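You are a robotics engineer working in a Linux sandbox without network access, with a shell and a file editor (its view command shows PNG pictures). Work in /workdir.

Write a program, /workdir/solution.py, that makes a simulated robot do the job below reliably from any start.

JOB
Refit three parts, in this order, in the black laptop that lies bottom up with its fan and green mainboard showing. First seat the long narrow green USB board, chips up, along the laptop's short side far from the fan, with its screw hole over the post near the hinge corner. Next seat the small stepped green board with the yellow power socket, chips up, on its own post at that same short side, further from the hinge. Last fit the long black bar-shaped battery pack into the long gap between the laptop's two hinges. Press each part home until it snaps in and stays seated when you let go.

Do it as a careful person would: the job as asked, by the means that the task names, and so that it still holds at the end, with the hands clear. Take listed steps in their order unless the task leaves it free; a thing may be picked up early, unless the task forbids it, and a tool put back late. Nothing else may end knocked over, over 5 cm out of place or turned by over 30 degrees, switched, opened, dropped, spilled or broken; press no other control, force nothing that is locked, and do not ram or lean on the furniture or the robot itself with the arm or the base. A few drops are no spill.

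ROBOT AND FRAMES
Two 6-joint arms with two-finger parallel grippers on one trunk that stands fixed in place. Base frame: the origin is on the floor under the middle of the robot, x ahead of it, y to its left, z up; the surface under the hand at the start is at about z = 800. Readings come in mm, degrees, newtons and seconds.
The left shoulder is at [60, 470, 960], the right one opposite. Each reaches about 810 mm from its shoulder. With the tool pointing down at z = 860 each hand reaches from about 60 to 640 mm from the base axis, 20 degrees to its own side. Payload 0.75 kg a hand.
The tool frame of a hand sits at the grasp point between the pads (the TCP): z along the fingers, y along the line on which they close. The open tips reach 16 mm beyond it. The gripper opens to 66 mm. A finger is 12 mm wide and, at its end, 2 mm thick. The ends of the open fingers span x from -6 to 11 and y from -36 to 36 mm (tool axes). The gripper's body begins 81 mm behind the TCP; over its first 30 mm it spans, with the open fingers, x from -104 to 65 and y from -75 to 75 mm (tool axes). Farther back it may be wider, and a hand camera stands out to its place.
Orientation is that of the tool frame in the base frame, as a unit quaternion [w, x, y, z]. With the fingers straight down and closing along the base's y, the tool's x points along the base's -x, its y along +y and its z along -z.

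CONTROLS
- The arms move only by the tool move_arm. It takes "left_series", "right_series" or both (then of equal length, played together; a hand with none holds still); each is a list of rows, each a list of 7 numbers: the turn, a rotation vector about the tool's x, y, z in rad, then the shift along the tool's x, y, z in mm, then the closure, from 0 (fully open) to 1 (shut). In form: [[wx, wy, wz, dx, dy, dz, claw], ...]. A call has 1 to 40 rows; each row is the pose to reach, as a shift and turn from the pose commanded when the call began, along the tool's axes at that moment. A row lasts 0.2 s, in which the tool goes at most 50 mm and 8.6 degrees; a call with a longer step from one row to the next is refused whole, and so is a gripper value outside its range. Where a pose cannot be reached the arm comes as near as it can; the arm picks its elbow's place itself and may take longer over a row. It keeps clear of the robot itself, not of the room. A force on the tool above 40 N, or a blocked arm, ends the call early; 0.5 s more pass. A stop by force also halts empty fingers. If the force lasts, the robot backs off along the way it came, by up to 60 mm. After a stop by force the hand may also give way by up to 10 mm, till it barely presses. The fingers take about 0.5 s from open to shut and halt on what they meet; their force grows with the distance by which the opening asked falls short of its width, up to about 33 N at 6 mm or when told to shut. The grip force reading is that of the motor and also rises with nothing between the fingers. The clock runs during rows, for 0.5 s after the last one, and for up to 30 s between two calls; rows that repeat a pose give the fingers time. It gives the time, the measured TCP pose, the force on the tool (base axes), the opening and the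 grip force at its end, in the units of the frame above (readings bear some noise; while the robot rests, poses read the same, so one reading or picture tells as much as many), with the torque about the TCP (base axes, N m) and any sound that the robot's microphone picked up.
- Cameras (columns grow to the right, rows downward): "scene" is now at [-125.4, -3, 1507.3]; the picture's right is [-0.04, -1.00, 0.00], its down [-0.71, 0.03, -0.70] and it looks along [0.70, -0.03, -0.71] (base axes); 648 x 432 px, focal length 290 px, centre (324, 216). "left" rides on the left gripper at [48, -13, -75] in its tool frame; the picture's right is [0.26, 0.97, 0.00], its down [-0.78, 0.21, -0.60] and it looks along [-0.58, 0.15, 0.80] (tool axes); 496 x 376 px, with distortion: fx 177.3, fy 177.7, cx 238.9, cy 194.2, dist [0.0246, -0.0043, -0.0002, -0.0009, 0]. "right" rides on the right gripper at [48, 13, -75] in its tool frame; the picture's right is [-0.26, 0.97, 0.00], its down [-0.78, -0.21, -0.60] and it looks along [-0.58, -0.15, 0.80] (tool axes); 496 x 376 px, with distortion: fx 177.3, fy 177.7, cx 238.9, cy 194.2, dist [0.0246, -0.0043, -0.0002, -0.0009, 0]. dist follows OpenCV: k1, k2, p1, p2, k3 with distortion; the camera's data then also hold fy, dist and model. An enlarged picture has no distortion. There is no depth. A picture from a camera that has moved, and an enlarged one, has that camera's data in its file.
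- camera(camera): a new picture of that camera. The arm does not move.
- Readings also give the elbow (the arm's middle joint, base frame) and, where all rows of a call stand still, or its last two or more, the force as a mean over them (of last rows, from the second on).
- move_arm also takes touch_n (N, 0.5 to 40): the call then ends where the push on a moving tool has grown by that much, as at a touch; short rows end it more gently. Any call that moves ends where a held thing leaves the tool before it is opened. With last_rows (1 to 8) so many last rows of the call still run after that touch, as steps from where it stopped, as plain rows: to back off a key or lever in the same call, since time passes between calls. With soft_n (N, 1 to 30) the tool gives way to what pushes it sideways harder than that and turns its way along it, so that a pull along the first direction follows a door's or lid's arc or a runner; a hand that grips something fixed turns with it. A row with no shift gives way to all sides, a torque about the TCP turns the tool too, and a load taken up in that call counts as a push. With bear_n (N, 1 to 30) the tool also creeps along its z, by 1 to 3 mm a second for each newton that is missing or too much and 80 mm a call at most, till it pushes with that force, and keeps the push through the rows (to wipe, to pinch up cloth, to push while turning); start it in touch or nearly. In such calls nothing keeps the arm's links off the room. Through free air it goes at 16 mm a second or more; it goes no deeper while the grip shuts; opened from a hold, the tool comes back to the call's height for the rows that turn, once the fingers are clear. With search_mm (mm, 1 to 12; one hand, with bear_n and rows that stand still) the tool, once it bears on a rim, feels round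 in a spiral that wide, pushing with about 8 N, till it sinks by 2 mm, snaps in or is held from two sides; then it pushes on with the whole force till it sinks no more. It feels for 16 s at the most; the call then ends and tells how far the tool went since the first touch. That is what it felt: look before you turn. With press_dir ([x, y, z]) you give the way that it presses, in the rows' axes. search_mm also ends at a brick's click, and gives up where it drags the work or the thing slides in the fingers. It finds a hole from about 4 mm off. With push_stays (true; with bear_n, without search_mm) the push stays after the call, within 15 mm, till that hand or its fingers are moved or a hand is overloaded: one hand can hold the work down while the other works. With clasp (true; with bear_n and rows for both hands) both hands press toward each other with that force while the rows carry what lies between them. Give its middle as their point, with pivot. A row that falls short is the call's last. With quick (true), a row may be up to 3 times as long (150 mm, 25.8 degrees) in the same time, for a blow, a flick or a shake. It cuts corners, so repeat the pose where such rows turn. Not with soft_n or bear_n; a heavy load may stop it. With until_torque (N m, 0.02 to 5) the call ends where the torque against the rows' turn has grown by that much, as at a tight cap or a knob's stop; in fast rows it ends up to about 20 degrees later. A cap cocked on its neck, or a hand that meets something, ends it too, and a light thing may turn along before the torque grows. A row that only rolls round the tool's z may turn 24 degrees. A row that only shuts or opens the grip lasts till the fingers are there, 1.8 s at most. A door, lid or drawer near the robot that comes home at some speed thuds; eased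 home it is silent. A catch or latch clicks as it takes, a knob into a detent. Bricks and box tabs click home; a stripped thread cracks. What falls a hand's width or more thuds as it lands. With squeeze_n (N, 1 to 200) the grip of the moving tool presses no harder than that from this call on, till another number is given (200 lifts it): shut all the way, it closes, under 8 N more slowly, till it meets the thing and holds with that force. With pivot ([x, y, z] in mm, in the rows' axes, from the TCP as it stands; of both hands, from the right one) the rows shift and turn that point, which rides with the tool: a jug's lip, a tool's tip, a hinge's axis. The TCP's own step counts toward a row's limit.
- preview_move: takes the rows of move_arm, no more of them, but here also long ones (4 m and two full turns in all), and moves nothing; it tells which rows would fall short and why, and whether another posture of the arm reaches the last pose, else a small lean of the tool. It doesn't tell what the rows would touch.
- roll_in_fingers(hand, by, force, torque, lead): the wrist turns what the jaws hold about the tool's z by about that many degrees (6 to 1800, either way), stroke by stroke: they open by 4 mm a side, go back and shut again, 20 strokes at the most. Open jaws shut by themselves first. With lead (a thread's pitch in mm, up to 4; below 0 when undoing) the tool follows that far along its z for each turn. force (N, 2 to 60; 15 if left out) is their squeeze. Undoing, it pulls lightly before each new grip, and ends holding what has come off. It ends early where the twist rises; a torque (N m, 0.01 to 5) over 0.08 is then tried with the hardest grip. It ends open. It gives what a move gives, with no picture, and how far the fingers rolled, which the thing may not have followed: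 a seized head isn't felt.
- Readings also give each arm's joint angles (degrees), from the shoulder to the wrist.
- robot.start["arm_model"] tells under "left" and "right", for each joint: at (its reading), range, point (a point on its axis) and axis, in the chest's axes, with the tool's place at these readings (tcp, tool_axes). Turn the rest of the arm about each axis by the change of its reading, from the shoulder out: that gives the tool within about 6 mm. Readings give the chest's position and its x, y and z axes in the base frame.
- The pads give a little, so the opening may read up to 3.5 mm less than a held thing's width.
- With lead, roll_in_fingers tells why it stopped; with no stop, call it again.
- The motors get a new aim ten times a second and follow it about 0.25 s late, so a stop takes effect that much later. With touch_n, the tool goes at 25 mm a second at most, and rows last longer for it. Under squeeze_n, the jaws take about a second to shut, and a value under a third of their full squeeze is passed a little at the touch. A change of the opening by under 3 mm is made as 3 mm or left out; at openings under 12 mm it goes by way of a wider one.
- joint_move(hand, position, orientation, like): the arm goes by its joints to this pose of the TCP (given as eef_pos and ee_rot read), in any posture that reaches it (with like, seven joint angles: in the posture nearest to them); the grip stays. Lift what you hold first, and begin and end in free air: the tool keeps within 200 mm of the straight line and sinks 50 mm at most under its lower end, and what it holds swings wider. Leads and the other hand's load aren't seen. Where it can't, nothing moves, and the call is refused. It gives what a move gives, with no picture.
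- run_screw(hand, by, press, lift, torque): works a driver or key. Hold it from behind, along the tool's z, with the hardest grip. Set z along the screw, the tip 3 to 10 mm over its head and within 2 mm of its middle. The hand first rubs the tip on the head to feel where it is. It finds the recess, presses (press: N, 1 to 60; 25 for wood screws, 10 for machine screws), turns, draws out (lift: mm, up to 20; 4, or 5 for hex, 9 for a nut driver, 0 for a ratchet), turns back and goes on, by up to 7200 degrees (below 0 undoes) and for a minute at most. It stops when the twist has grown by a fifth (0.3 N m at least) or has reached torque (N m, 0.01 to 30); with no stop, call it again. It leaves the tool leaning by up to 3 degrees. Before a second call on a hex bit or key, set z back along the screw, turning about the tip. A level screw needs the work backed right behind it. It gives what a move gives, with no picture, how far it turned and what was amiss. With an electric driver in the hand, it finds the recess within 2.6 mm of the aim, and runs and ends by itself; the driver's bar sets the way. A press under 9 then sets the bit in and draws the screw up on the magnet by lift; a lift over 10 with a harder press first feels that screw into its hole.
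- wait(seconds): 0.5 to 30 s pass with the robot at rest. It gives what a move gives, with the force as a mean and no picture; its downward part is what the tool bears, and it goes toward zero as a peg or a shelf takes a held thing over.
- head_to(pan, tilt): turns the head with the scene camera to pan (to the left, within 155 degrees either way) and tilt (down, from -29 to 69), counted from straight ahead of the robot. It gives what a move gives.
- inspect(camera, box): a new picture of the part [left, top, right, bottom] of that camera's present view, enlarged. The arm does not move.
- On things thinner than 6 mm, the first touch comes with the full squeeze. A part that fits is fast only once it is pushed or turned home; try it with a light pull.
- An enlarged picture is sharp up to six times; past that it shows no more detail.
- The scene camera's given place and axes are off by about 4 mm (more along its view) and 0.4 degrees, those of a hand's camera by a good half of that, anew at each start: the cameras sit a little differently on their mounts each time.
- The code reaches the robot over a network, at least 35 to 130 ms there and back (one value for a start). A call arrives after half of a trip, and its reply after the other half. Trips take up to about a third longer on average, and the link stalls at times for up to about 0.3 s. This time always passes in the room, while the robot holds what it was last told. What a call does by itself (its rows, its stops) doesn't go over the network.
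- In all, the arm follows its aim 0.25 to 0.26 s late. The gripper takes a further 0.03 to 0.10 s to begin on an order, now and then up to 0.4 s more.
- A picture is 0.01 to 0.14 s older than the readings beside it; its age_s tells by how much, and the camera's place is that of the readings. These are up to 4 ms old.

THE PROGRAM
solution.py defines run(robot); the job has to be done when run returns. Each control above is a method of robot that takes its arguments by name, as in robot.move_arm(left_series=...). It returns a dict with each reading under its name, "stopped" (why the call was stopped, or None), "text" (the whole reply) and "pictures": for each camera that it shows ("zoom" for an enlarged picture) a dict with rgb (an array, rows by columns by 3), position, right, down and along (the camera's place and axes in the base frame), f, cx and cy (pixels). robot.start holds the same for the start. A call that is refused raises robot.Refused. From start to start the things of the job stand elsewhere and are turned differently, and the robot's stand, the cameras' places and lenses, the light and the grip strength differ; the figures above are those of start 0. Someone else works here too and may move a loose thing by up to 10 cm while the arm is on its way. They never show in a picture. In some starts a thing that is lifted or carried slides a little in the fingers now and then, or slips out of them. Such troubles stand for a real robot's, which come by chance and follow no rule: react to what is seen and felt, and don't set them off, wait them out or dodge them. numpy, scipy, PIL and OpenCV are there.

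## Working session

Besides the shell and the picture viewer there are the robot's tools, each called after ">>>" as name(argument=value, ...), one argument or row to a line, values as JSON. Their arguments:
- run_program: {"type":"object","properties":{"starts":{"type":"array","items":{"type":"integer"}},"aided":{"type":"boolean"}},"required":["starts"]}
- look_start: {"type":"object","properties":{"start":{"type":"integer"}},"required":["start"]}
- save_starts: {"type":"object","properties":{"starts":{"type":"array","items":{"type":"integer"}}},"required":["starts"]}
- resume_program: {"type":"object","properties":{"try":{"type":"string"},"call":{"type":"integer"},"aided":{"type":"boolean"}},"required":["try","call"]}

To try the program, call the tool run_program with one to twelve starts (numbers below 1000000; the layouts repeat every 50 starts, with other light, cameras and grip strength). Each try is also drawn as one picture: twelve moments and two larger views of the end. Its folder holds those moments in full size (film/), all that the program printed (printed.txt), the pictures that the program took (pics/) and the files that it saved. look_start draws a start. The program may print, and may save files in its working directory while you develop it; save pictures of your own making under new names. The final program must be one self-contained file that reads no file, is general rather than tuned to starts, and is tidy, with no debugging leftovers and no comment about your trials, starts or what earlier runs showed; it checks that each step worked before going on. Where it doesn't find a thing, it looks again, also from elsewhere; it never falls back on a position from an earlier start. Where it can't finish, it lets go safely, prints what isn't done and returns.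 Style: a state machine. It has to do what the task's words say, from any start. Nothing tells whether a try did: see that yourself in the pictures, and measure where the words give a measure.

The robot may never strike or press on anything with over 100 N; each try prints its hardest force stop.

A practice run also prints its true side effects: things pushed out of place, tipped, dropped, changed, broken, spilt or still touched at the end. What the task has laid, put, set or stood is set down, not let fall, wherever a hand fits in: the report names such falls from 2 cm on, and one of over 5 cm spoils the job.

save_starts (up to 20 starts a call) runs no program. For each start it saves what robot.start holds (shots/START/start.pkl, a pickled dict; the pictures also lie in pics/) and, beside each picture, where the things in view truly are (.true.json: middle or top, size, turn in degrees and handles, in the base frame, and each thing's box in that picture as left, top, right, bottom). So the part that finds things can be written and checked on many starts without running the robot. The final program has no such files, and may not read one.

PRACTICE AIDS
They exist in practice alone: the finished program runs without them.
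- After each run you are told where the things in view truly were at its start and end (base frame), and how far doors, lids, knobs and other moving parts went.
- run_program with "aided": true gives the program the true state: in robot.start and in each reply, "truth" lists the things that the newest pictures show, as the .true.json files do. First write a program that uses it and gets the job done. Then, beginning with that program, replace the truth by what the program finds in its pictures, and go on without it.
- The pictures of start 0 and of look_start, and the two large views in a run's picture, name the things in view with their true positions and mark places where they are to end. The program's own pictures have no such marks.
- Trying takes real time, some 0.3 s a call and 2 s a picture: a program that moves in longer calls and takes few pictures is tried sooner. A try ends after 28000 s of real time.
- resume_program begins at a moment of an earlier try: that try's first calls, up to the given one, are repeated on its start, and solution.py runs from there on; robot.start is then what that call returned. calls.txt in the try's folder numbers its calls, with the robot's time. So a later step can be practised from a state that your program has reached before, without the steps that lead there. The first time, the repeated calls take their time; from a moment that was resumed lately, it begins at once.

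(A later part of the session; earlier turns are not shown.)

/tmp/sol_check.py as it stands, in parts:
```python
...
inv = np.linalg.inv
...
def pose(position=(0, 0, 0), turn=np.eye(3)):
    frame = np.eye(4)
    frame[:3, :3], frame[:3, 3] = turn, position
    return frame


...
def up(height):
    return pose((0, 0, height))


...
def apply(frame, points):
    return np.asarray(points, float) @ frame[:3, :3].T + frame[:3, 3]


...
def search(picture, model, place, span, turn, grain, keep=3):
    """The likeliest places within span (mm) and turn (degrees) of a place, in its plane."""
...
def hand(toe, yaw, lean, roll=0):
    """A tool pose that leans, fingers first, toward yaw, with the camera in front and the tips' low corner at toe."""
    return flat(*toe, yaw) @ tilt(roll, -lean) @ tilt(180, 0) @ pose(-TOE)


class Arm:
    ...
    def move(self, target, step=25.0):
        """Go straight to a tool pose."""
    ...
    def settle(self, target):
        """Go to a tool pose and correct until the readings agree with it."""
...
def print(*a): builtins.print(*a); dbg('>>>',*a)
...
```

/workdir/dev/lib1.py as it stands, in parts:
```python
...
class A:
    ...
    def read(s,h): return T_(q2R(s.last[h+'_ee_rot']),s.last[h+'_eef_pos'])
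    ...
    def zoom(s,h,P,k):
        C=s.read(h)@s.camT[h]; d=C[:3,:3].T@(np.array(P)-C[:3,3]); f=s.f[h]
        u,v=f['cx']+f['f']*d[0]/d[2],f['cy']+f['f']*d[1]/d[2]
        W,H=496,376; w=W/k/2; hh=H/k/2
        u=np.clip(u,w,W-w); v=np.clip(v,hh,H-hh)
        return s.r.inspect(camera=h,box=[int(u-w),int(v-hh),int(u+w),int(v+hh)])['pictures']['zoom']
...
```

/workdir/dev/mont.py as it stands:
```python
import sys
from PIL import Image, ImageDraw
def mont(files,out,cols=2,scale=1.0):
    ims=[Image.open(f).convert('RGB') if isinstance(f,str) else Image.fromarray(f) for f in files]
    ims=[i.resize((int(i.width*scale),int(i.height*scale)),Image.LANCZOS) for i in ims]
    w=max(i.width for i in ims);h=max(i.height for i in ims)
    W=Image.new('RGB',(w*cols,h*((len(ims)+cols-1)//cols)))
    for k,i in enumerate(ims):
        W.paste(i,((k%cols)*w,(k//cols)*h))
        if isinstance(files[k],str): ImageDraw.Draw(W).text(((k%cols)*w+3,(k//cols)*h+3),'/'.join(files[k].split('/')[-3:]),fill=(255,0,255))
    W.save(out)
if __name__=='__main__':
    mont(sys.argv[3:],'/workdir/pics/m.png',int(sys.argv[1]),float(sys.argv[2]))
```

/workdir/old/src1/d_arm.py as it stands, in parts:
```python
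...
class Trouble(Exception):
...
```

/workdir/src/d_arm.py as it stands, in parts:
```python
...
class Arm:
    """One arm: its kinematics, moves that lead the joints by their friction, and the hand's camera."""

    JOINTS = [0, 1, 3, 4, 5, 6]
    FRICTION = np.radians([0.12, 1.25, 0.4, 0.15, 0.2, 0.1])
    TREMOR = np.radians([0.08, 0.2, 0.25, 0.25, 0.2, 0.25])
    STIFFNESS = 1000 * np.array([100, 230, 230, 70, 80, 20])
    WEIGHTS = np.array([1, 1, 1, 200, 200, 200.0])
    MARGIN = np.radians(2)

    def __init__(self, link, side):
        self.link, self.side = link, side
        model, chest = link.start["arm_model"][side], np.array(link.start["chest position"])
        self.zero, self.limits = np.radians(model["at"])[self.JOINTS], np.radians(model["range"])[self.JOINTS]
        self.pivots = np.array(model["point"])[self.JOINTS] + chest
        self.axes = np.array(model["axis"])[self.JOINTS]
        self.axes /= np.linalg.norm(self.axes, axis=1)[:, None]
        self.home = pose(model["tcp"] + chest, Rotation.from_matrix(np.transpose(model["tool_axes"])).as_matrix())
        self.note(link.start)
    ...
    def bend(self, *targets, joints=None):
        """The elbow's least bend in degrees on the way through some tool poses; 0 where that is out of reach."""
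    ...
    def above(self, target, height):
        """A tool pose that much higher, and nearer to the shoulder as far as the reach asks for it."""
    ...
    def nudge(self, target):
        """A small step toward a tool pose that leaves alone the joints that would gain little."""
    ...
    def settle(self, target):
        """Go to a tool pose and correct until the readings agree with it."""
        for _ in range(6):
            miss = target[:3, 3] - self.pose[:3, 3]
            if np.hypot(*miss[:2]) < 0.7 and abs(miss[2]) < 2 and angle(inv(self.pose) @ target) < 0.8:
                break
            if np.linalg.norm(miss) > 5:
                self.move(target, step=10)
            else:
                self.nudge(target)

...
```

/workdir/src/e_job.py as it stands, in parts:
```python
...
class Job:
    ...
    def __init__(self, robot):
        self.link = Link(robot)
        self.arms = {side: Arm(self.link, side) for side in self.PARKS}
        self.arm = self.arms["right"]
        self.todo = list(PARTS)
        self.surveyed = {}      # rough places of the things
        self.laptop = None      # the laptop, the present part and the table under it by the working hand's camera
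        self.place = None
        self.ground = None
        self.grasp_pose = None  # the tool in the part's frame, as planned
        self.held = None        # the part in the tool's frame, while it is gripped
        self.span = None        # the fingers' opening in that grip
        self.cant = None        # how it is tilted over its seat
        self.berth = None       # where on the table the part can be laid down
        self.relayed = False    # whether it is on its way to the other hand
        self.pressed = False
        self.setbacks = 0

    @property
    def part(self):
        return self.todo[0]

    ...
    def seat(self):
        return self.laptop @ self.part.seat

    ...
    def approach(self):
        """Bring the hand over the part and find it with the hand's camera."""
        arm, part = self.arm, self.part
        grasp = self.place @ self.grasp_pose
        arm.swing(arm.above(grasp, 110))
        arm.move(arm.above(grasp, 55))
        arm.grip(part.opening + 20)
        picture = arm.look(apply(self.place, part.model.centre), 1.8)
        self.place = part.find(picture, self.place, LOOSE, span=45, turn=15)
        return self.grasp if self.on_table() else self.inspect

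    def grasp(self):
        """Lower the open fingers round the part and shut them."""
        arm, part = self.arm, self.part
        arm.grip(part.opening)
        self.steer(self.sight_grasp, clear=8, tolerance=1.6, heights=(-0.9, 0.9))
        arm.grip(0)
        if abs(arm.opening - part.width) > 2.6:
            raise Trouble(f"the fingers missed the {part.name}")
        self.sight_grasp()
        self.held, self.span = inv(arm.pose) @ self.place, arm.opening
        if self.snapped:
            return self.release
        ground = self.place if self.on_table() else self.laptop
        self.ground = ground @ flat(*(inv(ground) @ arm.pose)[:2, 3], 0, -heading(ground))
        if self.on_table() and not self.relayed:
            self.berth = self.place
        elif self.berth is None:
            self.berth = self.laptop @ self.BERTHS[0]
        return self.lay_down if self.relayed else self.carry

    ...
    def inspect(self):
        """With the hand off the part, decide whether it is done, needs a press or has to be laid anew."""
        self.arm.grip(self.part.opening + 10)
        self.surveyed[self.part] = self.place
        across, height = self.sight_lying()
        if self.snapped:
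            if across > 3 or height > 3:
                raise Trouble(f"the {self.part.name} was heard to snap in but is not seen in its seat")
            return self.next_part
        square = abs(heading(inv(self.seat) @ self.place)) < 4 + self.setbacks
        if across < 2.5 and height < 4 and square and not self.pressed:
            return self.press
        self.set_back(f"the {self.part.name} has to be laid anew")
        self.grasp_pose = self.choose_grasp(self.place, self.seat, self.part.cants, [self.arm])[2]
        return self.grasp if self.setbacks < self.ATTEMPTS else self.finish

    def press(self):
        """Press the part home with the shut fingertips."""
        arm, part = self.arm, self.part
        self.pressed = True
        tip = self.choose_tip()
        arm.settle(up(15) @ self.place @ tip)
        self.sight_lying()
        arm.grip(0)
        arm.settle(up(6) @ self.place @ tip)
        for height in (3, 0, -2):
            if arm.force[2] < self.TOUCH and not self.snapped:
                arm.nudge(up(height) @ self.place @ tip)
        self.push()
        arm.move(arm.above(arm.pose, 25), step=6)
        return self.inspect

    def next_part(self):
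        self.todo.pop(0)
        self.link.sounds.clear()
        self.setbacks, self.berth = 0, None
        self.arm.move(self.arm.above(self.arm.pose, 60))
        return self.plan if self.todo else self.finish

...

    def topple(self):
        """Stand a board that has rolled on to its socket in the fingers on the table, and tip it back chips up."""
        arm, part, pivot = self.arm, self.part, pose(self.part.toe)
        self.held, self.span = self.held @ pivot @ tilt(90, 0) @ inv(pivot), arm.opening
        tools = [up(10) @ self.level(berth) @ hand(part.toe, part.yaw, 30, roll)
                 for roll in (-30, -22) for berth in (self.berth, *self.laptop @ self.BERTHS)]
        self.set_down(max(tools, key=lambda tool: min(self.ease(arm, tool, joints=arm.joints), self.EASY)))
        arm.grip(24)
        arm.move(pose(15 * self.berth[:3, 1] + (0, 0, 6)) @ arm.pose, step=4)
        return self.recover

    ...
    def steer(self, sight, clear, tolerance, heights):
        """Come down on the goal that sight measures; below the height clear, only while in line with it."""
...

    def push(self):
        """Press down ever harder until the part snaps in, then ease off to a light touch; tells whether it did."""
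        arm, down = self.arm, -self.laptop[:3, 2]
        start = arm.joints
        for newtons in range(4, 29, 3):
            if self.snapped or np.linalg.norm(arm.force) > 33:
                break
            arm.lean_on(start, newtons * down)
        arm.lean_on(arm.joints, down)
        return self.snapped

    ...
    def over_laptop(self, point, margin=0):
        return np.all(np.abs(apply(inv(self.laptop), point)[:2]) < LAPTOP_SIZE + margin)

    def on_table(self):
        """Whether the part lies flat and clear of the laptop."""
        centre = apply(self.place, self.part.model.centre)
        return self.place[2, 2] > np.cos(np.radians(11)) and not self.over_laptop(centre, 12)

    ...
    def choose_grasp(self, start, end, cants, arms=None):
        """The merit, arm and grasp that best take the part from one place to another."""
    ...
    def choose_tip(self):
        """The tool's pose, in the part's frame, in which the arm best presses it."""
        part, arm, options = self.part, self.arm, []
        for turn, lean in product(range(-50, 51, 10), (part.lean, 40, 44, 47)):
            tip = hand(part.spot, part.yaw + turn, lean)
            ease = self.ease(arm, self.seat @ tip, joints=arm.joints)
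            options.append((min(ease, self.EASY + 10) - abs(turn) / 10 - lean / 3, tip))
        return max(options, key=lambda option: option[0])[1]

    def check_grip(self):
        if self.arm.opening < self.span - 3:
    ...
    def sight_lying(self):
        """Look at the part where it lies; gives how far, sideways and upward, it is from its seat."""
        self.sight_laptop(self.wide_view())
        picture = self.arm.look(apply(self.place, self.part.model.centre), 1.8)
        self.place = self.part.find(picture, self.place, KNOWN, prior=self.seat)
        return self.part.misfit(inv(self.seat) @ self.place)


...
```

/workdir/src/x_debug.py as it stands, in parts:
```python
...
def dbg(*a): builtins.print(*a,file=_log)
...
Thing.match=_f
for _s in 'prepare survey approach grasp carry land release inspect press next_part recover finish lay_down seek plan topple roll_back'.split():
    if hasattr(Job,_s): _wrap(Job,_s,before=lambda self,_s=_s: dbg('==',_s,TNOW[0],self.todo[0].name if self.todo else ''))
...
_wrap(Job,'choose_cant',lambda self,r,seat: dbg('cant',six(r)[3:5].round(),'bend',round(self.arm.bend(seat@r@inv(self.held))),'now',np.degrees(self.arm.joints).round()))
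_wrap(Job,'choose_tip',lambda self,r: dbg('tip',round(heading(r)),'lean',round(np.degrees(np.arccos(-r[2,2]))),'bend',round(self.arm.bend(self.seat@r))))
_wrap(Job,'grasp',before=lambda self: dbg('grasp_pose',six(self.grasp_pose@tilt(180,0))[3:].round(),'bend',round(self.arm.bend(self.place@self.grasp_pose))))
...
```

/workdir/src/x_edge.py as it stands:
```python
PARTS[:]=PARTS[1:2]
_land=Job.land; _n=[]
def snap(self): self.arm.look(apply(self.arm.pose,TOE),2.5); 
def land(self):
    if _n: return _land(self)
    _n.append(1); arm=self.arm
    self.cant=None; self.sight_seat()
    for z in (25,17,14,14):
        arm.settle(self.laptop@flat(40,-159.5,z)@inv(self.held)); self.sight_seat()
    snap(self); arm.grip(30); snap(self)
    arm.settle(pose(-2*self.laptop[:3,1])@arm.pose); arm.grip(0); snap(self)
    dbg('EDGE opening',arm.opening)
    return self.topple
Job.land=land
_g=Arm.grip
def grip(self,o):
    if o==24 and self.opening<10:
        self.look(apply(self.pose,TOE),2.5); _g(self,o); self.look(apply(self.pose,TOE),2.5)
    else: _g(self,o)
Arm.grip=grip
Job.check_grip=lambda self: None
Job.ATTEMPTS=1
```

View /workdir/pics/m.png

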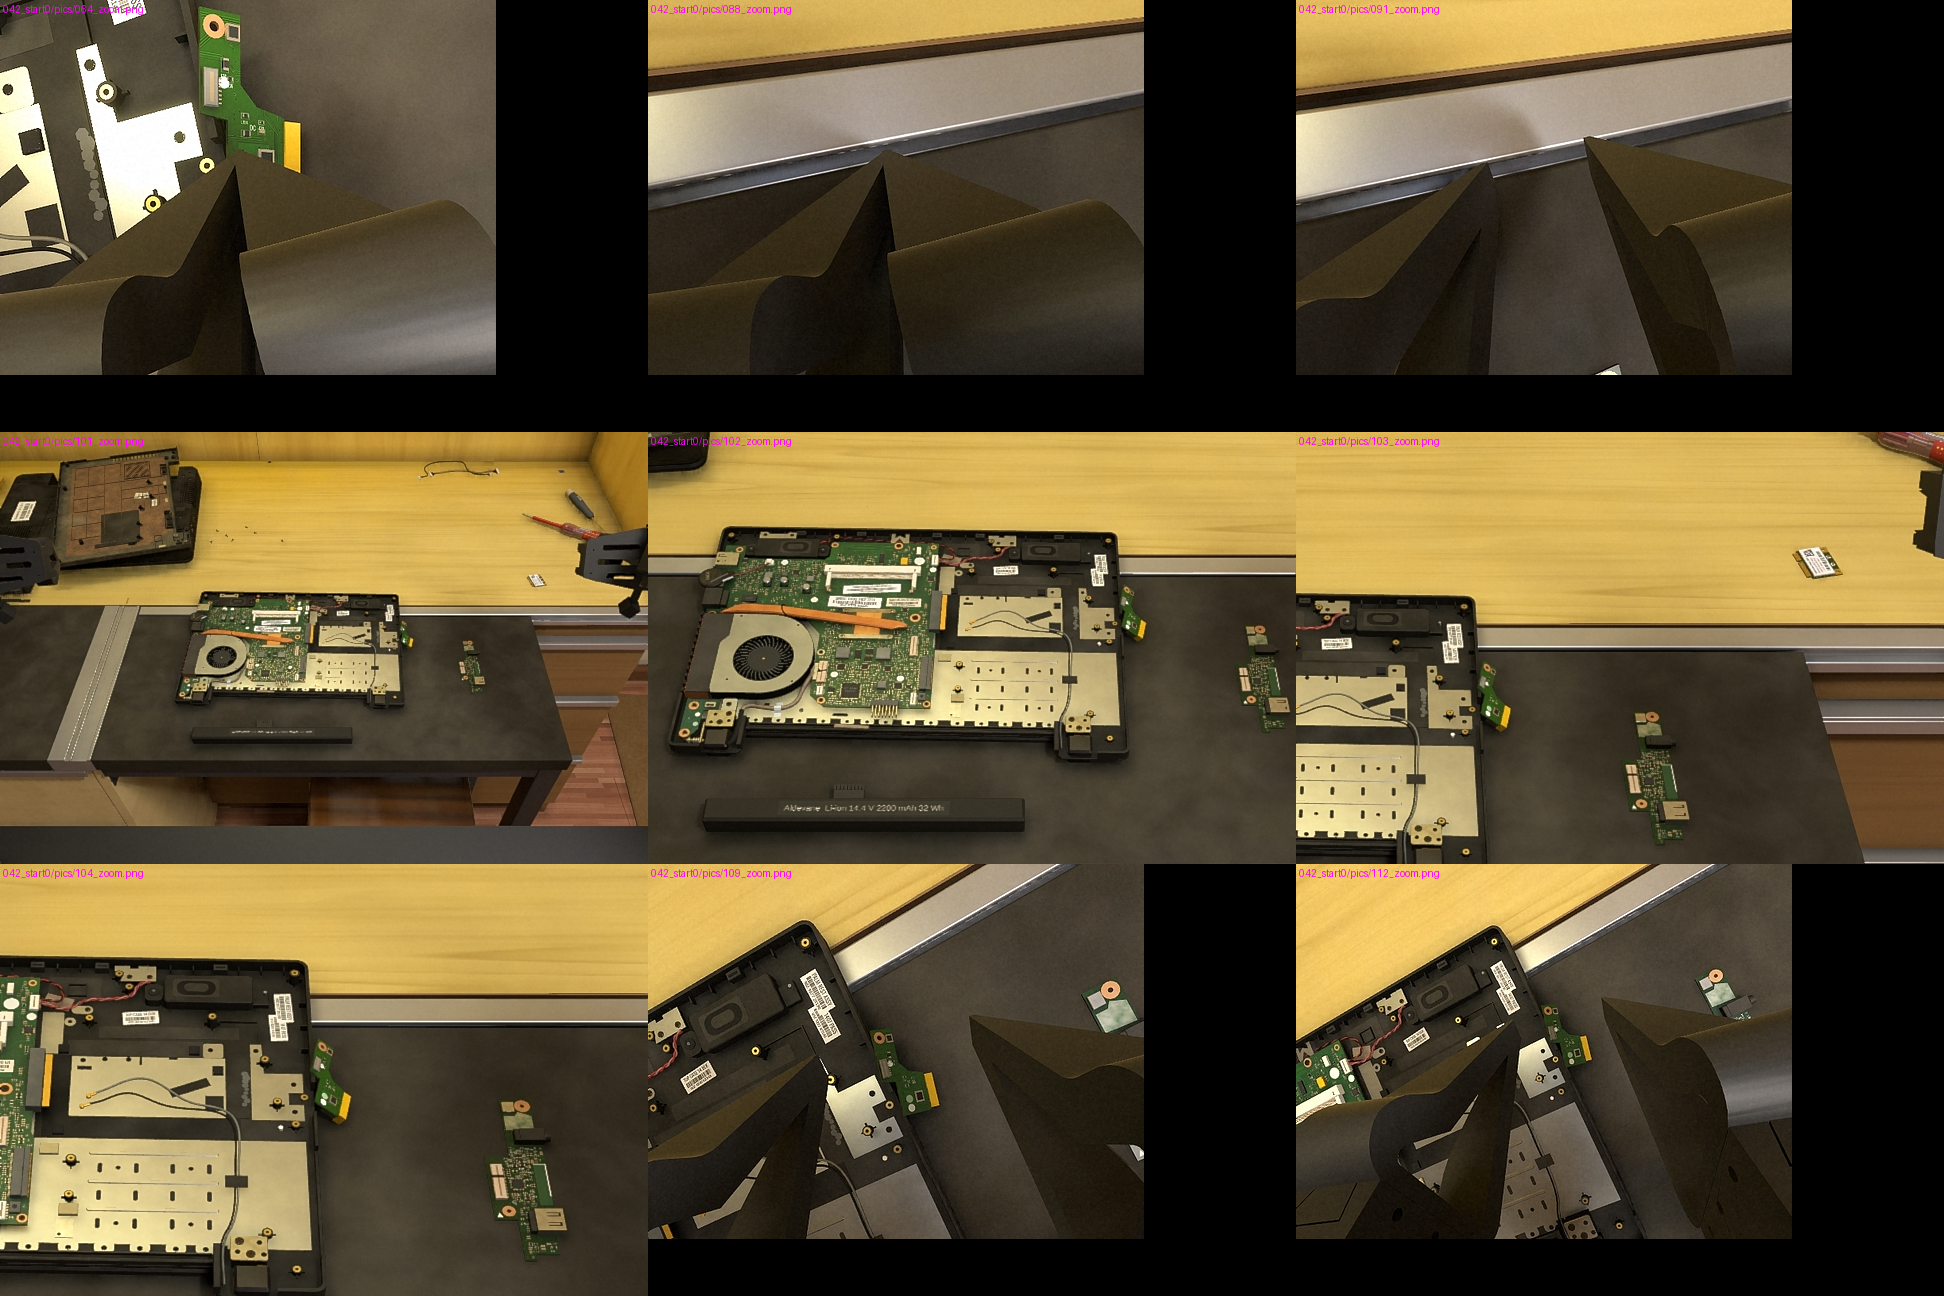

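```bash
cd /workdir; python3 - <<'E'
p='src/x_edge.py'; s=open(p).read()
a=s.index("    arm.settle(pose(-2*"); b=s.index("    dbg('EDGE")
s=s[:a]+'''    def T(x,y,z): return self.laptop@hand((x,y,z),0,35)
    arm.move(T(8,-175,30)); arm.grip(0); arm.settle(T(10,-205,25)); arm.settle(T(10,-205,2.5)); snap(self)
    arm.move(T(10,-185,2.5),step=2); snap(self)
    for y in (-182,-180,-178.5): arm.settle(T(10,y,2.5))
    snap(self)
    arm.settle(T(10,-184,4)); arm.move(T(10,-186,40),step=5); arm.grip(24.1); arm.settle(T(12,-174,35)); arm.settle(T(12,-174,16.5)); snap(self)
    arm.grip(0); snap(self)
'''+s[b:]
s=s.replace("    snap(self); arm.grip(30); snap(self)","    arm.grip(30)")
open(p,'w').write(s)
E
./mk src/x_debug.py src/x_edge.py
```

```text
(no output)
```

>>> run_program(
  starts=[0],
)

```text
start 0: the program ran to its end; ended at 178 s after 136 calls; force stops 0; side effects: none; picture: runs/043_start0/film.png
truly, at the start (base frame, mm): opened laptop middle [495.0, 77.0, 814.0], turned -91.0 degrees; usb board middle [460.0, -199.0, 803.0], turned -90.0 degrees; laptop battery pack middle [333.0, 100.0, 809.0], turned -90.0 degrees; power jack board middle [578.0, -192.0, 803.0], turned -90.0 degrees; cooling fan middle [464.0, 189.0, 814.0], turned to -0.0 degrees (shut 0.0, open 360.0); laptop lid middle [504.0, 77.0, 803.0], turned to -0.0 degrees (shut 0.0, open 135.0); wireless card middle [662.0, -348.0, 801.0], turned -78.0 degrees; clock battery middle [550.0, 240.0, 819.0], turned -91.0 degrees
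truly, at the end (base frame, mm): opened laptop middle [496.0, 85.0, 814.0], turned -91.0 degrees; clock battery middle [551.0, 248.0, 819.0], turned -91.0 degrees; usb board middle [460.0, -199.0, 803.0], turned -90.0 degrees; cooling fan middle [465.0, 197.0, 814.0], turned to -0.0 degrees (shut 0.0, open 360.0); wireless card middle [662.0, -348.0, 801.0], turned -78.0 degrees; power jack board middle [516.0, -86.0, 809.0], turned -89.0 degrees; nylon spudger middle [607.0, 619.0, 802.0], turned -89.0 degrees; laptop battery pack middle [333.0, 100.0, 809.0], turned -90.0 degrees; laptop lid middle [504.0, 85.0, 803.0], turned to -0.0 degrees (shut 0.0, open 135.0); dust brush middle [635.0, 625.0, 808.0], turned -86.0 degrees; grey aerial lead middle [500.0, -18.0, 811.0]; black aerial lead middle [494.0, -16.0, 811.0]; black aerial plug middle [503.0, 36.0, 811.0], turned -65.0 degrees; grey aerial plug middle [511.0, 33.0, 811.0], turned -59.0 degrees; red tester screwdriver middle [800.0, -438.0, 811.0], turned -123.0 degrees
truly, parts that move: cooling fan turns from 0 (shut) to 360 (open) degrees: -0 at the start, -0 to -0 on the way, -0 at the end; laptop lid turns from 0 (shut) to 135 (open) degrees: -0 at the start, -0 to -0 on the way, -0 at the end; right top drawer slides from 0 (shut) to 340 (open) mm: 0 at the start, 0 to 0 on the way, 0 at the end
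the power socket board has to be laid anew
Not done: power socket board
```

```bash
cd /workdir; ./lg 043 0 "EDGE" | head -20; python3 - <<'E'
import glob,os
fs=sorted(glob.glob('runs/043_start0/pics/*zoom.png')); print(len(fs))
os.system('python3 dev/mont.py 4 .8 '+' '.join(f for i,f in enumerate(fs) if 19<=i<=25 or i==28))
E
```

```text
EDGE opening 0.0
== topple 108.5 jack
== recover 137.9 jack
== survey 151.1 jack
spot laptop 30 [498.23 85.95 800 0 0 -1.04] 0.93
spot jack 32 [530.07 -74.96 812 0 0 0.75] 0.86
== plan 152.2 jack
plan right lean 35 False [82, 75]
== approach 152.2 jack
== inspect 165.5 jack
 search laptop 34 0.37>0.96 4 off [-5.94 0.6 2.5 0.91 0.68 0.16] 0.2s
35 s 0.82 0.96*4 [-0.3 -17.4 -2.3] [0.4 -0.6 0.6] toe [-32.8 -14.1 62.7] F [0.51 0.12 -0.78] 40.0
>>> the jack has to be laid anew
== finish 167.6 jack
>>> Not done: jack
end 177.8
35
```

View /workdir/pics/m.png

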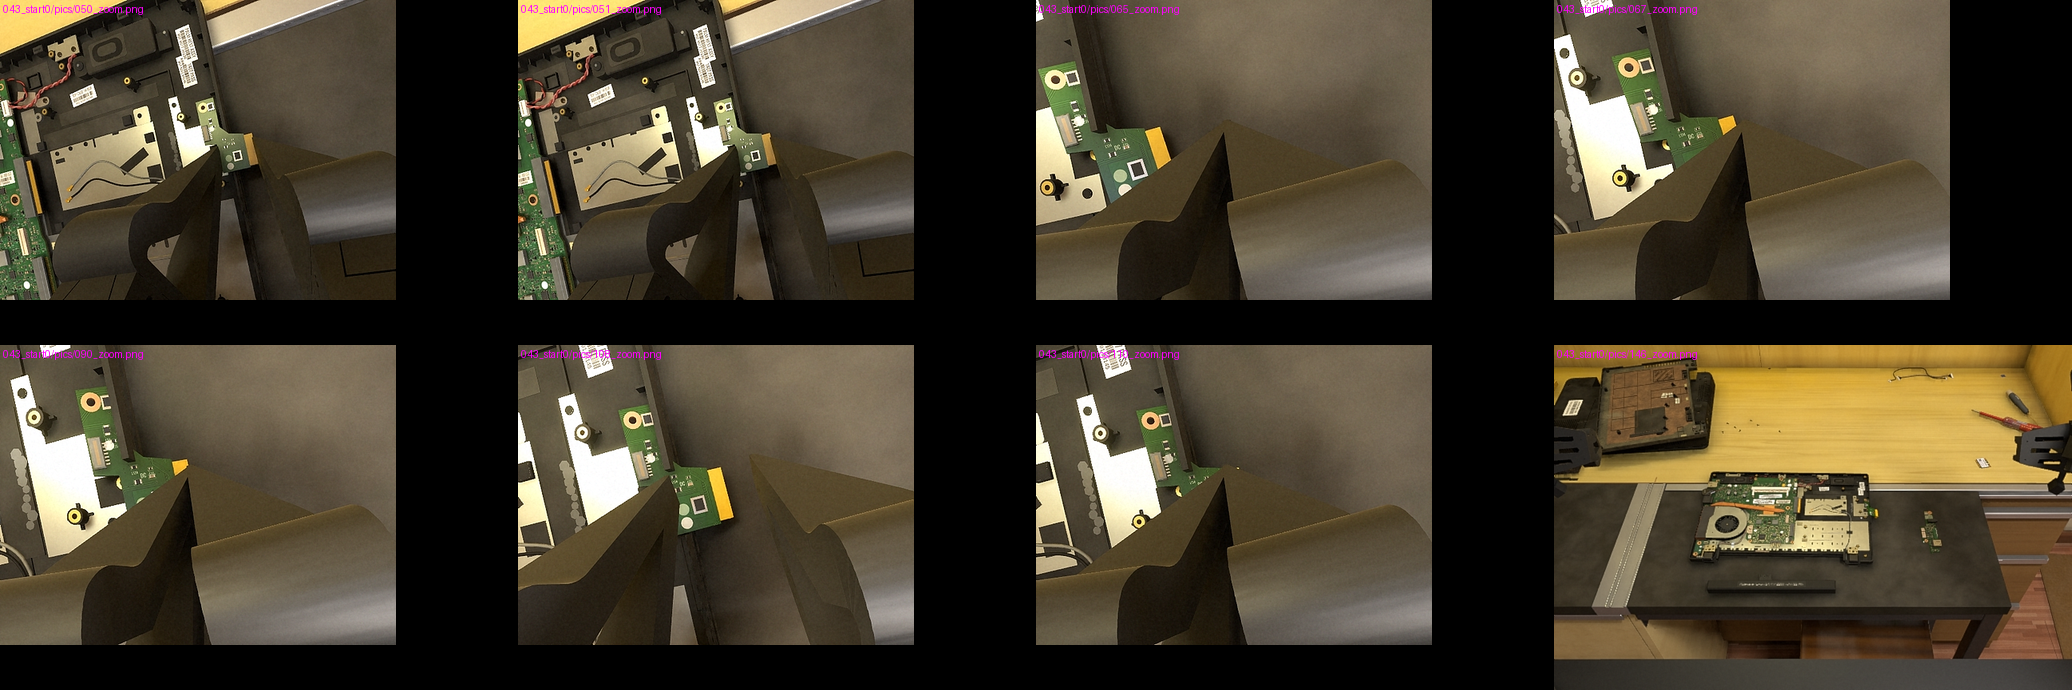

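```bash
cd /workdir; sed -i 's/flat(40,-159.5,z)/flat(70,-165,z)/; s/hand((x,y,z),0,35)/hand((x+28,y,z),0,35)/' src/x_edge.py; ./mk src/x_debug.py src/x_edge.py
```

```text
(no output)
```

>>> run_program(
  starts=[0],
)

```text
start 0: the program ran to its end; ended at 206 s after 161 calls; force stops 1, the hardest at 40 N; side effects: none; picture: runs/044_start0/film.png
truly, at the start (base frame, mm): opened laptop middle [495.0, 77.0, 814.0], turned -91.0 degrees; usb board middle [460.0, -199.0, 803.0], turned -90.0 degrees; laptop battery pack middle [333.0, 100.0, 809.0], turned -90.0 degrees; power jack board middle [578.0, -192.0, 803.0], turned -90.0 degrees; cooling fan middle [464.0, 189.0, 814.0], turned to -0.0 degrees (shut 0.0, open 360.0); laptop lid middle [504.0, 77.0, 803.0], turned to -0.0 degrees (shut 0.0, open 135.0); wireless card middle [662.0, -348.0, 801.0], turned -78.0 degrees; clock battery middle [550.0, 240.0, 819.0], turned -91.0 degrees
truly, at the end (base frame, mm): opened laptop middle [495.0, 76.0, 814.0], turned -91.0 degrees; usb board middle [460.0, -199.0, 803.0], turned -90.0 degrees; clock battery middle [551.0, 238.0, 819.0], turned -91.0 degrees; cooling fan middle [465.0, 188.0, 814.0], turned to -0.0 degrees (shut 0.0, open 360.0); wireless card middle [662.0, -348.0, 801.0], turned -78.0 degrees; power jack board middle [560.0, -115.0, 803.0], turned -112.0 degrees; nylon spudger middle [607.0, 619.0, 802.0], turned -89.0 degrees; laptop battery pack middle [333.0, 100.0, 809.0], turned -90.0 degrees; laptop lid middle [504.0, 75.0, 803.0], turned to -0.0 degrees (shut 0.0, open 135.0); dust brush middle [635.0, 625.0, 808.0], turned -86.0 degrees; red tester screwdriver middle [800.0, -438.0, 811.0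], turned -123.0 degrees
truly, parts that move: cooling fan turns from 0 (shut) to 360 (open) degrees: -0 at the start, -0 to -0 on the way, -0 at the end; laptop lid turns from 0 (shut) to 135 (open) degrees: -0 at the start, -0 to -0 on the way, -0 at the end; right top drawer slides from 0 (shut) to 340 (open) mm: 0 at the start, 0 to 0 on the way, 0 at the end
grasp: the right arm was stopped: stopped in row 2 (right hand): the force on the tool passed its limit at 40 N (the readings are from after the stop); the commanded pose is now the measured one
Not done: power socket board
```

```bash
cd /workdir; ./lg 044 0 "EDGE" | head -20; python3 - <<'E'
import glob,os
fs=sorted(glob.glob('runs/044_start0/pics/*zoom.png')); print(len(fs))
os.system('python3 dev/mont.py 4 .8 '+' '.join(f for i,f in enumerate(fs) if 21<=i<=27 or i==30))
E
```

```text
EDGE opening 0.0
== topple 111.6 jack
== recover 136.1 jack
== survey 149.3 jack
spot laptop 27 [497.39 76.43 800 0 0 -1.41] 0.94
spot jack 29 [582.34 -112.11 800 0 0 -22.91] 0.84
== plan 150.4 jack
plan right lean 35 False [60, 78]
== approach 150.4 jack
 search jack 30 0.40>0.87 4 off [-5.53 -0.57 -1.75 -0.35 0.9 0.71] 0.1s
grasp_pose [-0 -35 -0] bend 61
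== grasp 162.4 jack
31 g 0.89 [4.9 -0.4 57.7] [-0.6 1 0.7] F [-9.04 -10.14 -1.37] 29.9
32 g 0.88 [-0.9 0.7 17.7] [0.2 0.2 -0.1] F [-1.23 -0.67 4.83] 29.9
33 g 0.88 [0.3 1.5 14.6] [0.5 0.3 0.2] F [-4.35 -0.1 14.76] 29.2
34 g 0.88 [0.3 1.6 14.5] [0.4 0.5 0.2] F [-17.45 -12.84 21.4] 29.2
35 g 0.88 [0.4 1.9 14.4] [0.5 0.6 0.2] F [-6.31 1.73 28.27] 28.8
 !! 191.7 move_arm ['stopped in row 2 (right hand): the force on the tool passed its limit at 40 N (the readings are from after the stop); the command
>>> grasp: the right arm was stopped: stopped in row 2 (right hand): the force on the tool passed its limit at 40 N (the readings are from after the s
== recover 191.7 jack
35
```

View /workdir/pics/m.png

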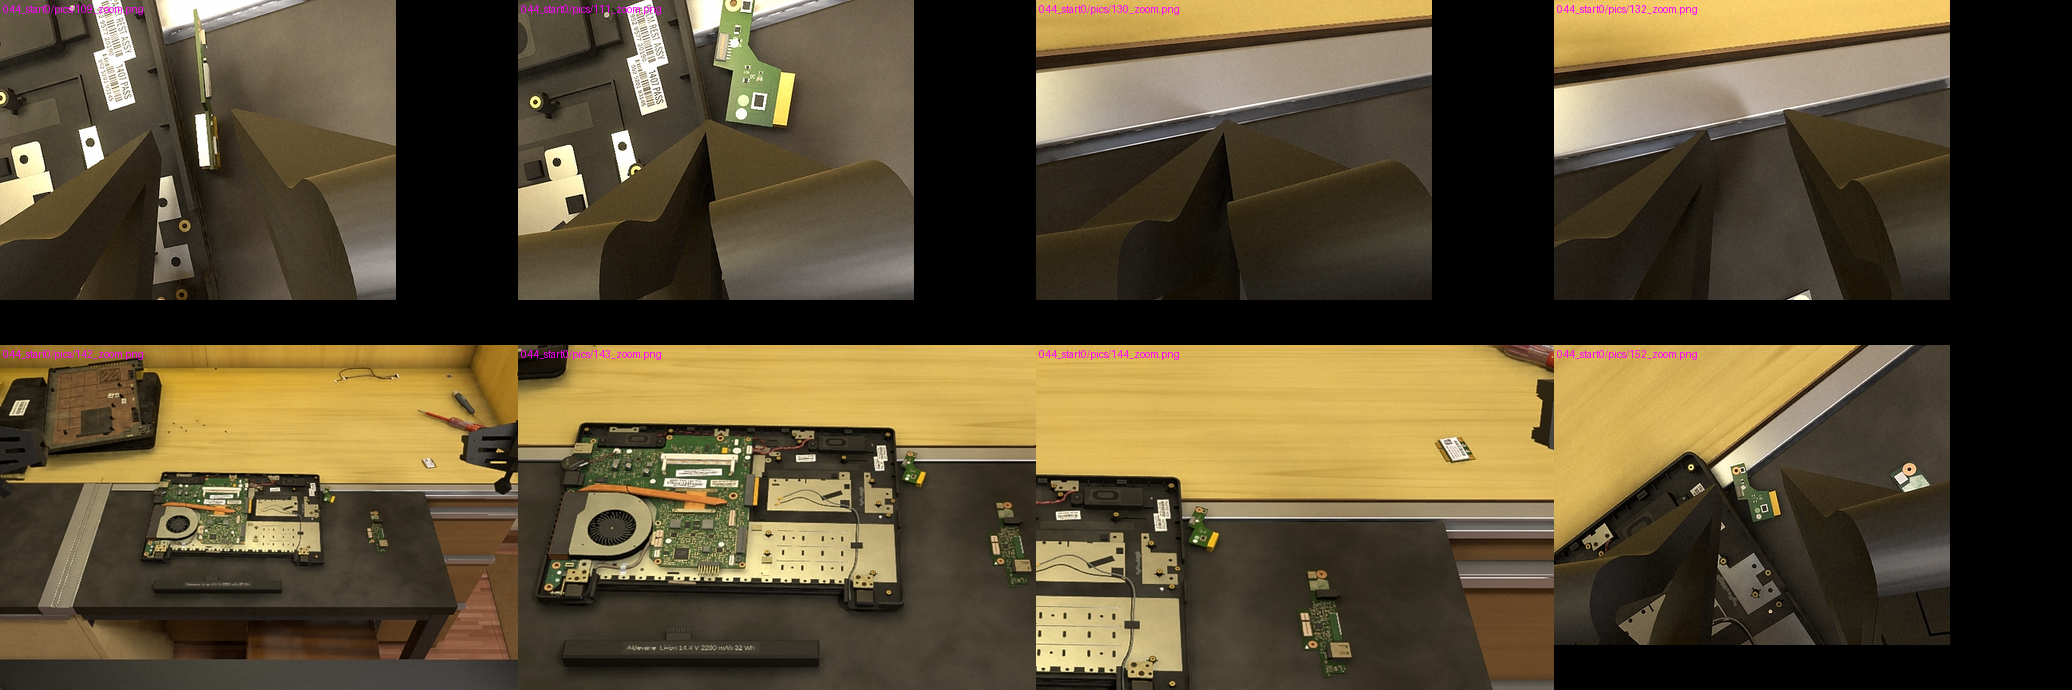

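```bash
cd /workdir; python3 - <<'E'
p='src/e_job.py'; s=open(p).read()
def rep(a,b,n=1):
    global s
    assert s.count(a)==n,(a,s.count(a)); s=s.replace(a,b)
rep('''        self.pressed = False
        self.setbacks = 0
''','''        self.missed = False     # whether the last try to grip it failed
        self.pressed = False    # whether it has been pressed since it was laid on its seat
        self.setbacks = 0
''')
rep('''        return self.grasp if self.on_table() else self.inspect
''','''        return self.grasp if self.on_table(35 if self.missed else 12) else self.inspect
''')
rep('''        arm, part = self.arm, self.part
        arm.grip(part.opening)
        self.steer(self.sight_grasp''','''        arm, part, self.missed = self.arm, self.part, True
        arm.grip(part.opening)
        self.steer(self.sight_grasp''')
rep('''        self.held, self.span = inv(arm.pose) @ self.place, arm.opening
        if self.snapped:''','''        self.held, self.span, self.missed = inv(arm.pose) @ self.place, arm.opening, False
        if self.snapped:''')
rep('''        self.grasp_pose = self.choose_grasp(self.place, self.seat, self.part.cants, [self.arm])[2]
        return self.grasp if self.setbacks < self.ATTEMPTS else self.finish
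''','''        if self.setbacks >= self.ATTEMPTS:
            return self.finish
        self.grasp_pose = self.choose_grasp(self.place, self.seat, self.part.cants, [self.arm])[2]
        return self.drag if self.missed and not self.part.firm else self.grasp
''')
a=s.index("    def press(self):"); b=s.index("    def next_part(self):")
s=s[:a]+'''    def press(self):
        """Press the part home with the shut fingertips."""
        self.pressed = True
        self.touch()
        self.push()
        self.arm.move(self.arm.above(self.arm.pose, 25), step=6)
        return self.inspect

'''+s[b:]
rep("        self.setbacks, self.berth = 0, None\n","        self.setbacks, self.berth, self.missed = 0, None, False\n")
rep('''    def topple(self):''','''    def drag(self):
        """Slide a board that the fingers could not get round to its seat, or else away from the laptop's rim."""
        arm, self.missed = self.arm, False
        self.touch()
        spot = apply(self.place, self.part.spot)
        way = (apply(self.seat, self.part.spot) - spot if self.over_laptop(spot, -3) else -self.laptop[:3, 1] * 22)[:2]
        for _ in range(3):
            arm.move(pose((*way / max(3, np.hypot(*way) / 8), -4)) @ arm.pose)
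        arm.move(arm.above(arm.pose, 25), step=6)
        return self.recover

    def topple(self):''')
rep('''    def push(self):''','''    def touch(self):
        """Set the shut fingertips on the part."""
        arm, tip = self.arm, self.choose_tip()
        arm.settle(up(15) @ self.place @ tip)
        self.sight_lying()
        arm.grip(0)
        arm.settle(up(6) @ self.place @ tip)
        for height in (3, 0, -2):
            if arm.force[2] < self.TOUCH and not self.snapped:
                arm.nudge(up(height) @ self.place @ tip)

    def push(self):''')
rep('''    def on_table(self):''','''    def on_table(self, margin=12):''')
rep("not self.over_laptop(centre, 12)","not self.over_laptop(centre, margin)")
rep('''        part, arm, options = self.part, self.arm, []
        for turn, lean in product(range(-50, 51, 10), (part.lean, 40, 44, 47)):
            tip = hand(part.spot, part.yaw + turn, lean)
            ease = self.ease(arm, self.seat @ tip, joints=arm.joints)
            options.append((min(ease, self.EASY + 10) - abs(turn) / 10 - lean / 3, tip))
        return max(options, key=lambda option: option[0])[1]
''','''        part, arm, options = self.part, self.arm, []
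        spot = apply(inv(self.laptop) @ self.place, part.spot)
        for turn, lean in product(range(-50, 51, 10), (part.lean, 40, 44, 47)):
            tool = self.laptop @ hand(spot, part.yaw + turn, lean)
            ease = self.ease(arm, tool, joints=arm.joints)
            options.append((min(ease, self.EASY + 10) - abs(turn) / 10 - lean / 3, tool))
        return inv(self.place) @ max(options, key=lambda option: option[0])[1]
''')
open(p,'w').write(s)
p='src/d_arm.py'; s=open(p).read()
rep('''                break
            if np.linalg.norm(miss) > 5:''','''                break
            if miss[2] < -2 and self.force[2] > self.BLOCKED:
                raise Trouble("the hand has come down on something")
            if np.linalg.norm(miss) > 5:''')
rep('''    MARGIN = np.radians(2)
''','''    MARGIN = np.radians(2)
    BLOCKED = 14
''')
open(p,'w').write(s)
p='src/x_debug.py'; s=open(p).read()
rep("topple roll_back'","topple roll_back drag'")
rep("self.arm.bend(self.seat@r)","self.arm.bend(self.place@r)")
open(p,'w').write(s)
E
tail -70 runs/044_start0/calls.txt | grep -B3 -A3 inspect | head -30; ./lg 044 0 | grep "^cal\|^spot\|search"| head; python3 - <<'E'
import re,glob,numpy as np
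z=[]
for f in sorted(glob.glob('/workdir/runs/03*/log.txt')):
    for l in open(f):
        m=re.search(r"^\d+ g \S+ \[([^\]]*)\].*F \[([^\]]*)\]",l)
        if m and float(m.group(1).split()[2])>3: z.append(float(m.group(2).split()[2]))
z=np.sort(z); print(len(z),z[:3],z[-8:])
E
```

```text
92 109.6 s inspect
93 111.6 s move_arm
94 111.7 s inspect
95 113.2 s move_arm
96 115.4 s move_arm
97 117.0 s move_arm
--
107 128.8 s move_arm
108 130.0 s move_arm
109 131.2 s move_arm
110 131.2 s inspect
111 134.1 s move_arm
112 134.1 s inspect
113 136.1 s move_arm
114 138.9 s move_arm
115 140.7 s move_arm
--
117 149.3 s move_arm
118 150.4 s head_to
119 150.4 s camera
120 150.5 s inspect
121 151.9 s inspect
122 152.0 s inspect
123 152.2 s inspect
124 158.6 s move_arm
125 160.0 s move_arm
126 162.4 s move_arm
127 162.5 s inspect
128 164.6 s move_arm
129 164.6 s inspect
cal left True 0.94 [-0.67 2.31 2.87 -0.03 0.01 0.04]
cal right True 0.95 [-2.28 0.28 3.39 0.05 0 -0.1]
spot laptop 4 [497.4 77.74 800 0 0 -1.24] 0.94
spot jack 6 [597.78 -181.22 800 0 0 0.1] 0.88
 search jack 7 0.41>0.85 4 off [-4.22 0.24 0.32 0.5 -0.35 -0.3] 0.1s
 search laptop 14 0.36>0.94 4 off [-5.27 0.05 2.21 0.89 0.74 0.08] 0.1s
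spot laptop 27 [497.39 76.43 800 0 0 -1.41] 0.94
spot jack 29 [582.34 -112.11 800 0 0 -22.91] 0.84
 search jack 30 0.40>0.87 4 off [-5.53 -0.57 -1.75 -0.35 0.9 0.71] 0.1s
199 [-7.73 -7.58 -7.15] [5.92 5.98 6.11 6.14 6.16 6.29 6.35 6.36]
```

```bash
cd /workdir; ls; wc -l src/*.py; cat mk
```

```text
dev
lg
mk
old
pics
runs
shots
sm
solution.py
src
ss
start0
tab.py
   68 src/a_head.py
   91 src/b_shapes.py
  195 src/c_vision.py
  243 src/d_arm.py
  578 src/e_job.py
   67 src/exp1.py
   22 src/exp2.py
   60 src/exp3.py
   24 src/exp4.py
   20 src/exp5.py
   32 src/exp6.py
    8 src/x_cant.py
   69 src/x_debug.py
   16 src/x_drop.py
   28 src/x_edge.py
   12 src/x_off.py
   14 src/x_resume.py
 1547 total
#!/bin/bash
cd /workdir; cat src/{a_head,b_shapes,c_vision,d_arm,e_job}.py "$@" > solution.py; cp solution.py /tmp/sol_check.py; (cd /tmp; python3 -c "import sol_check")
```

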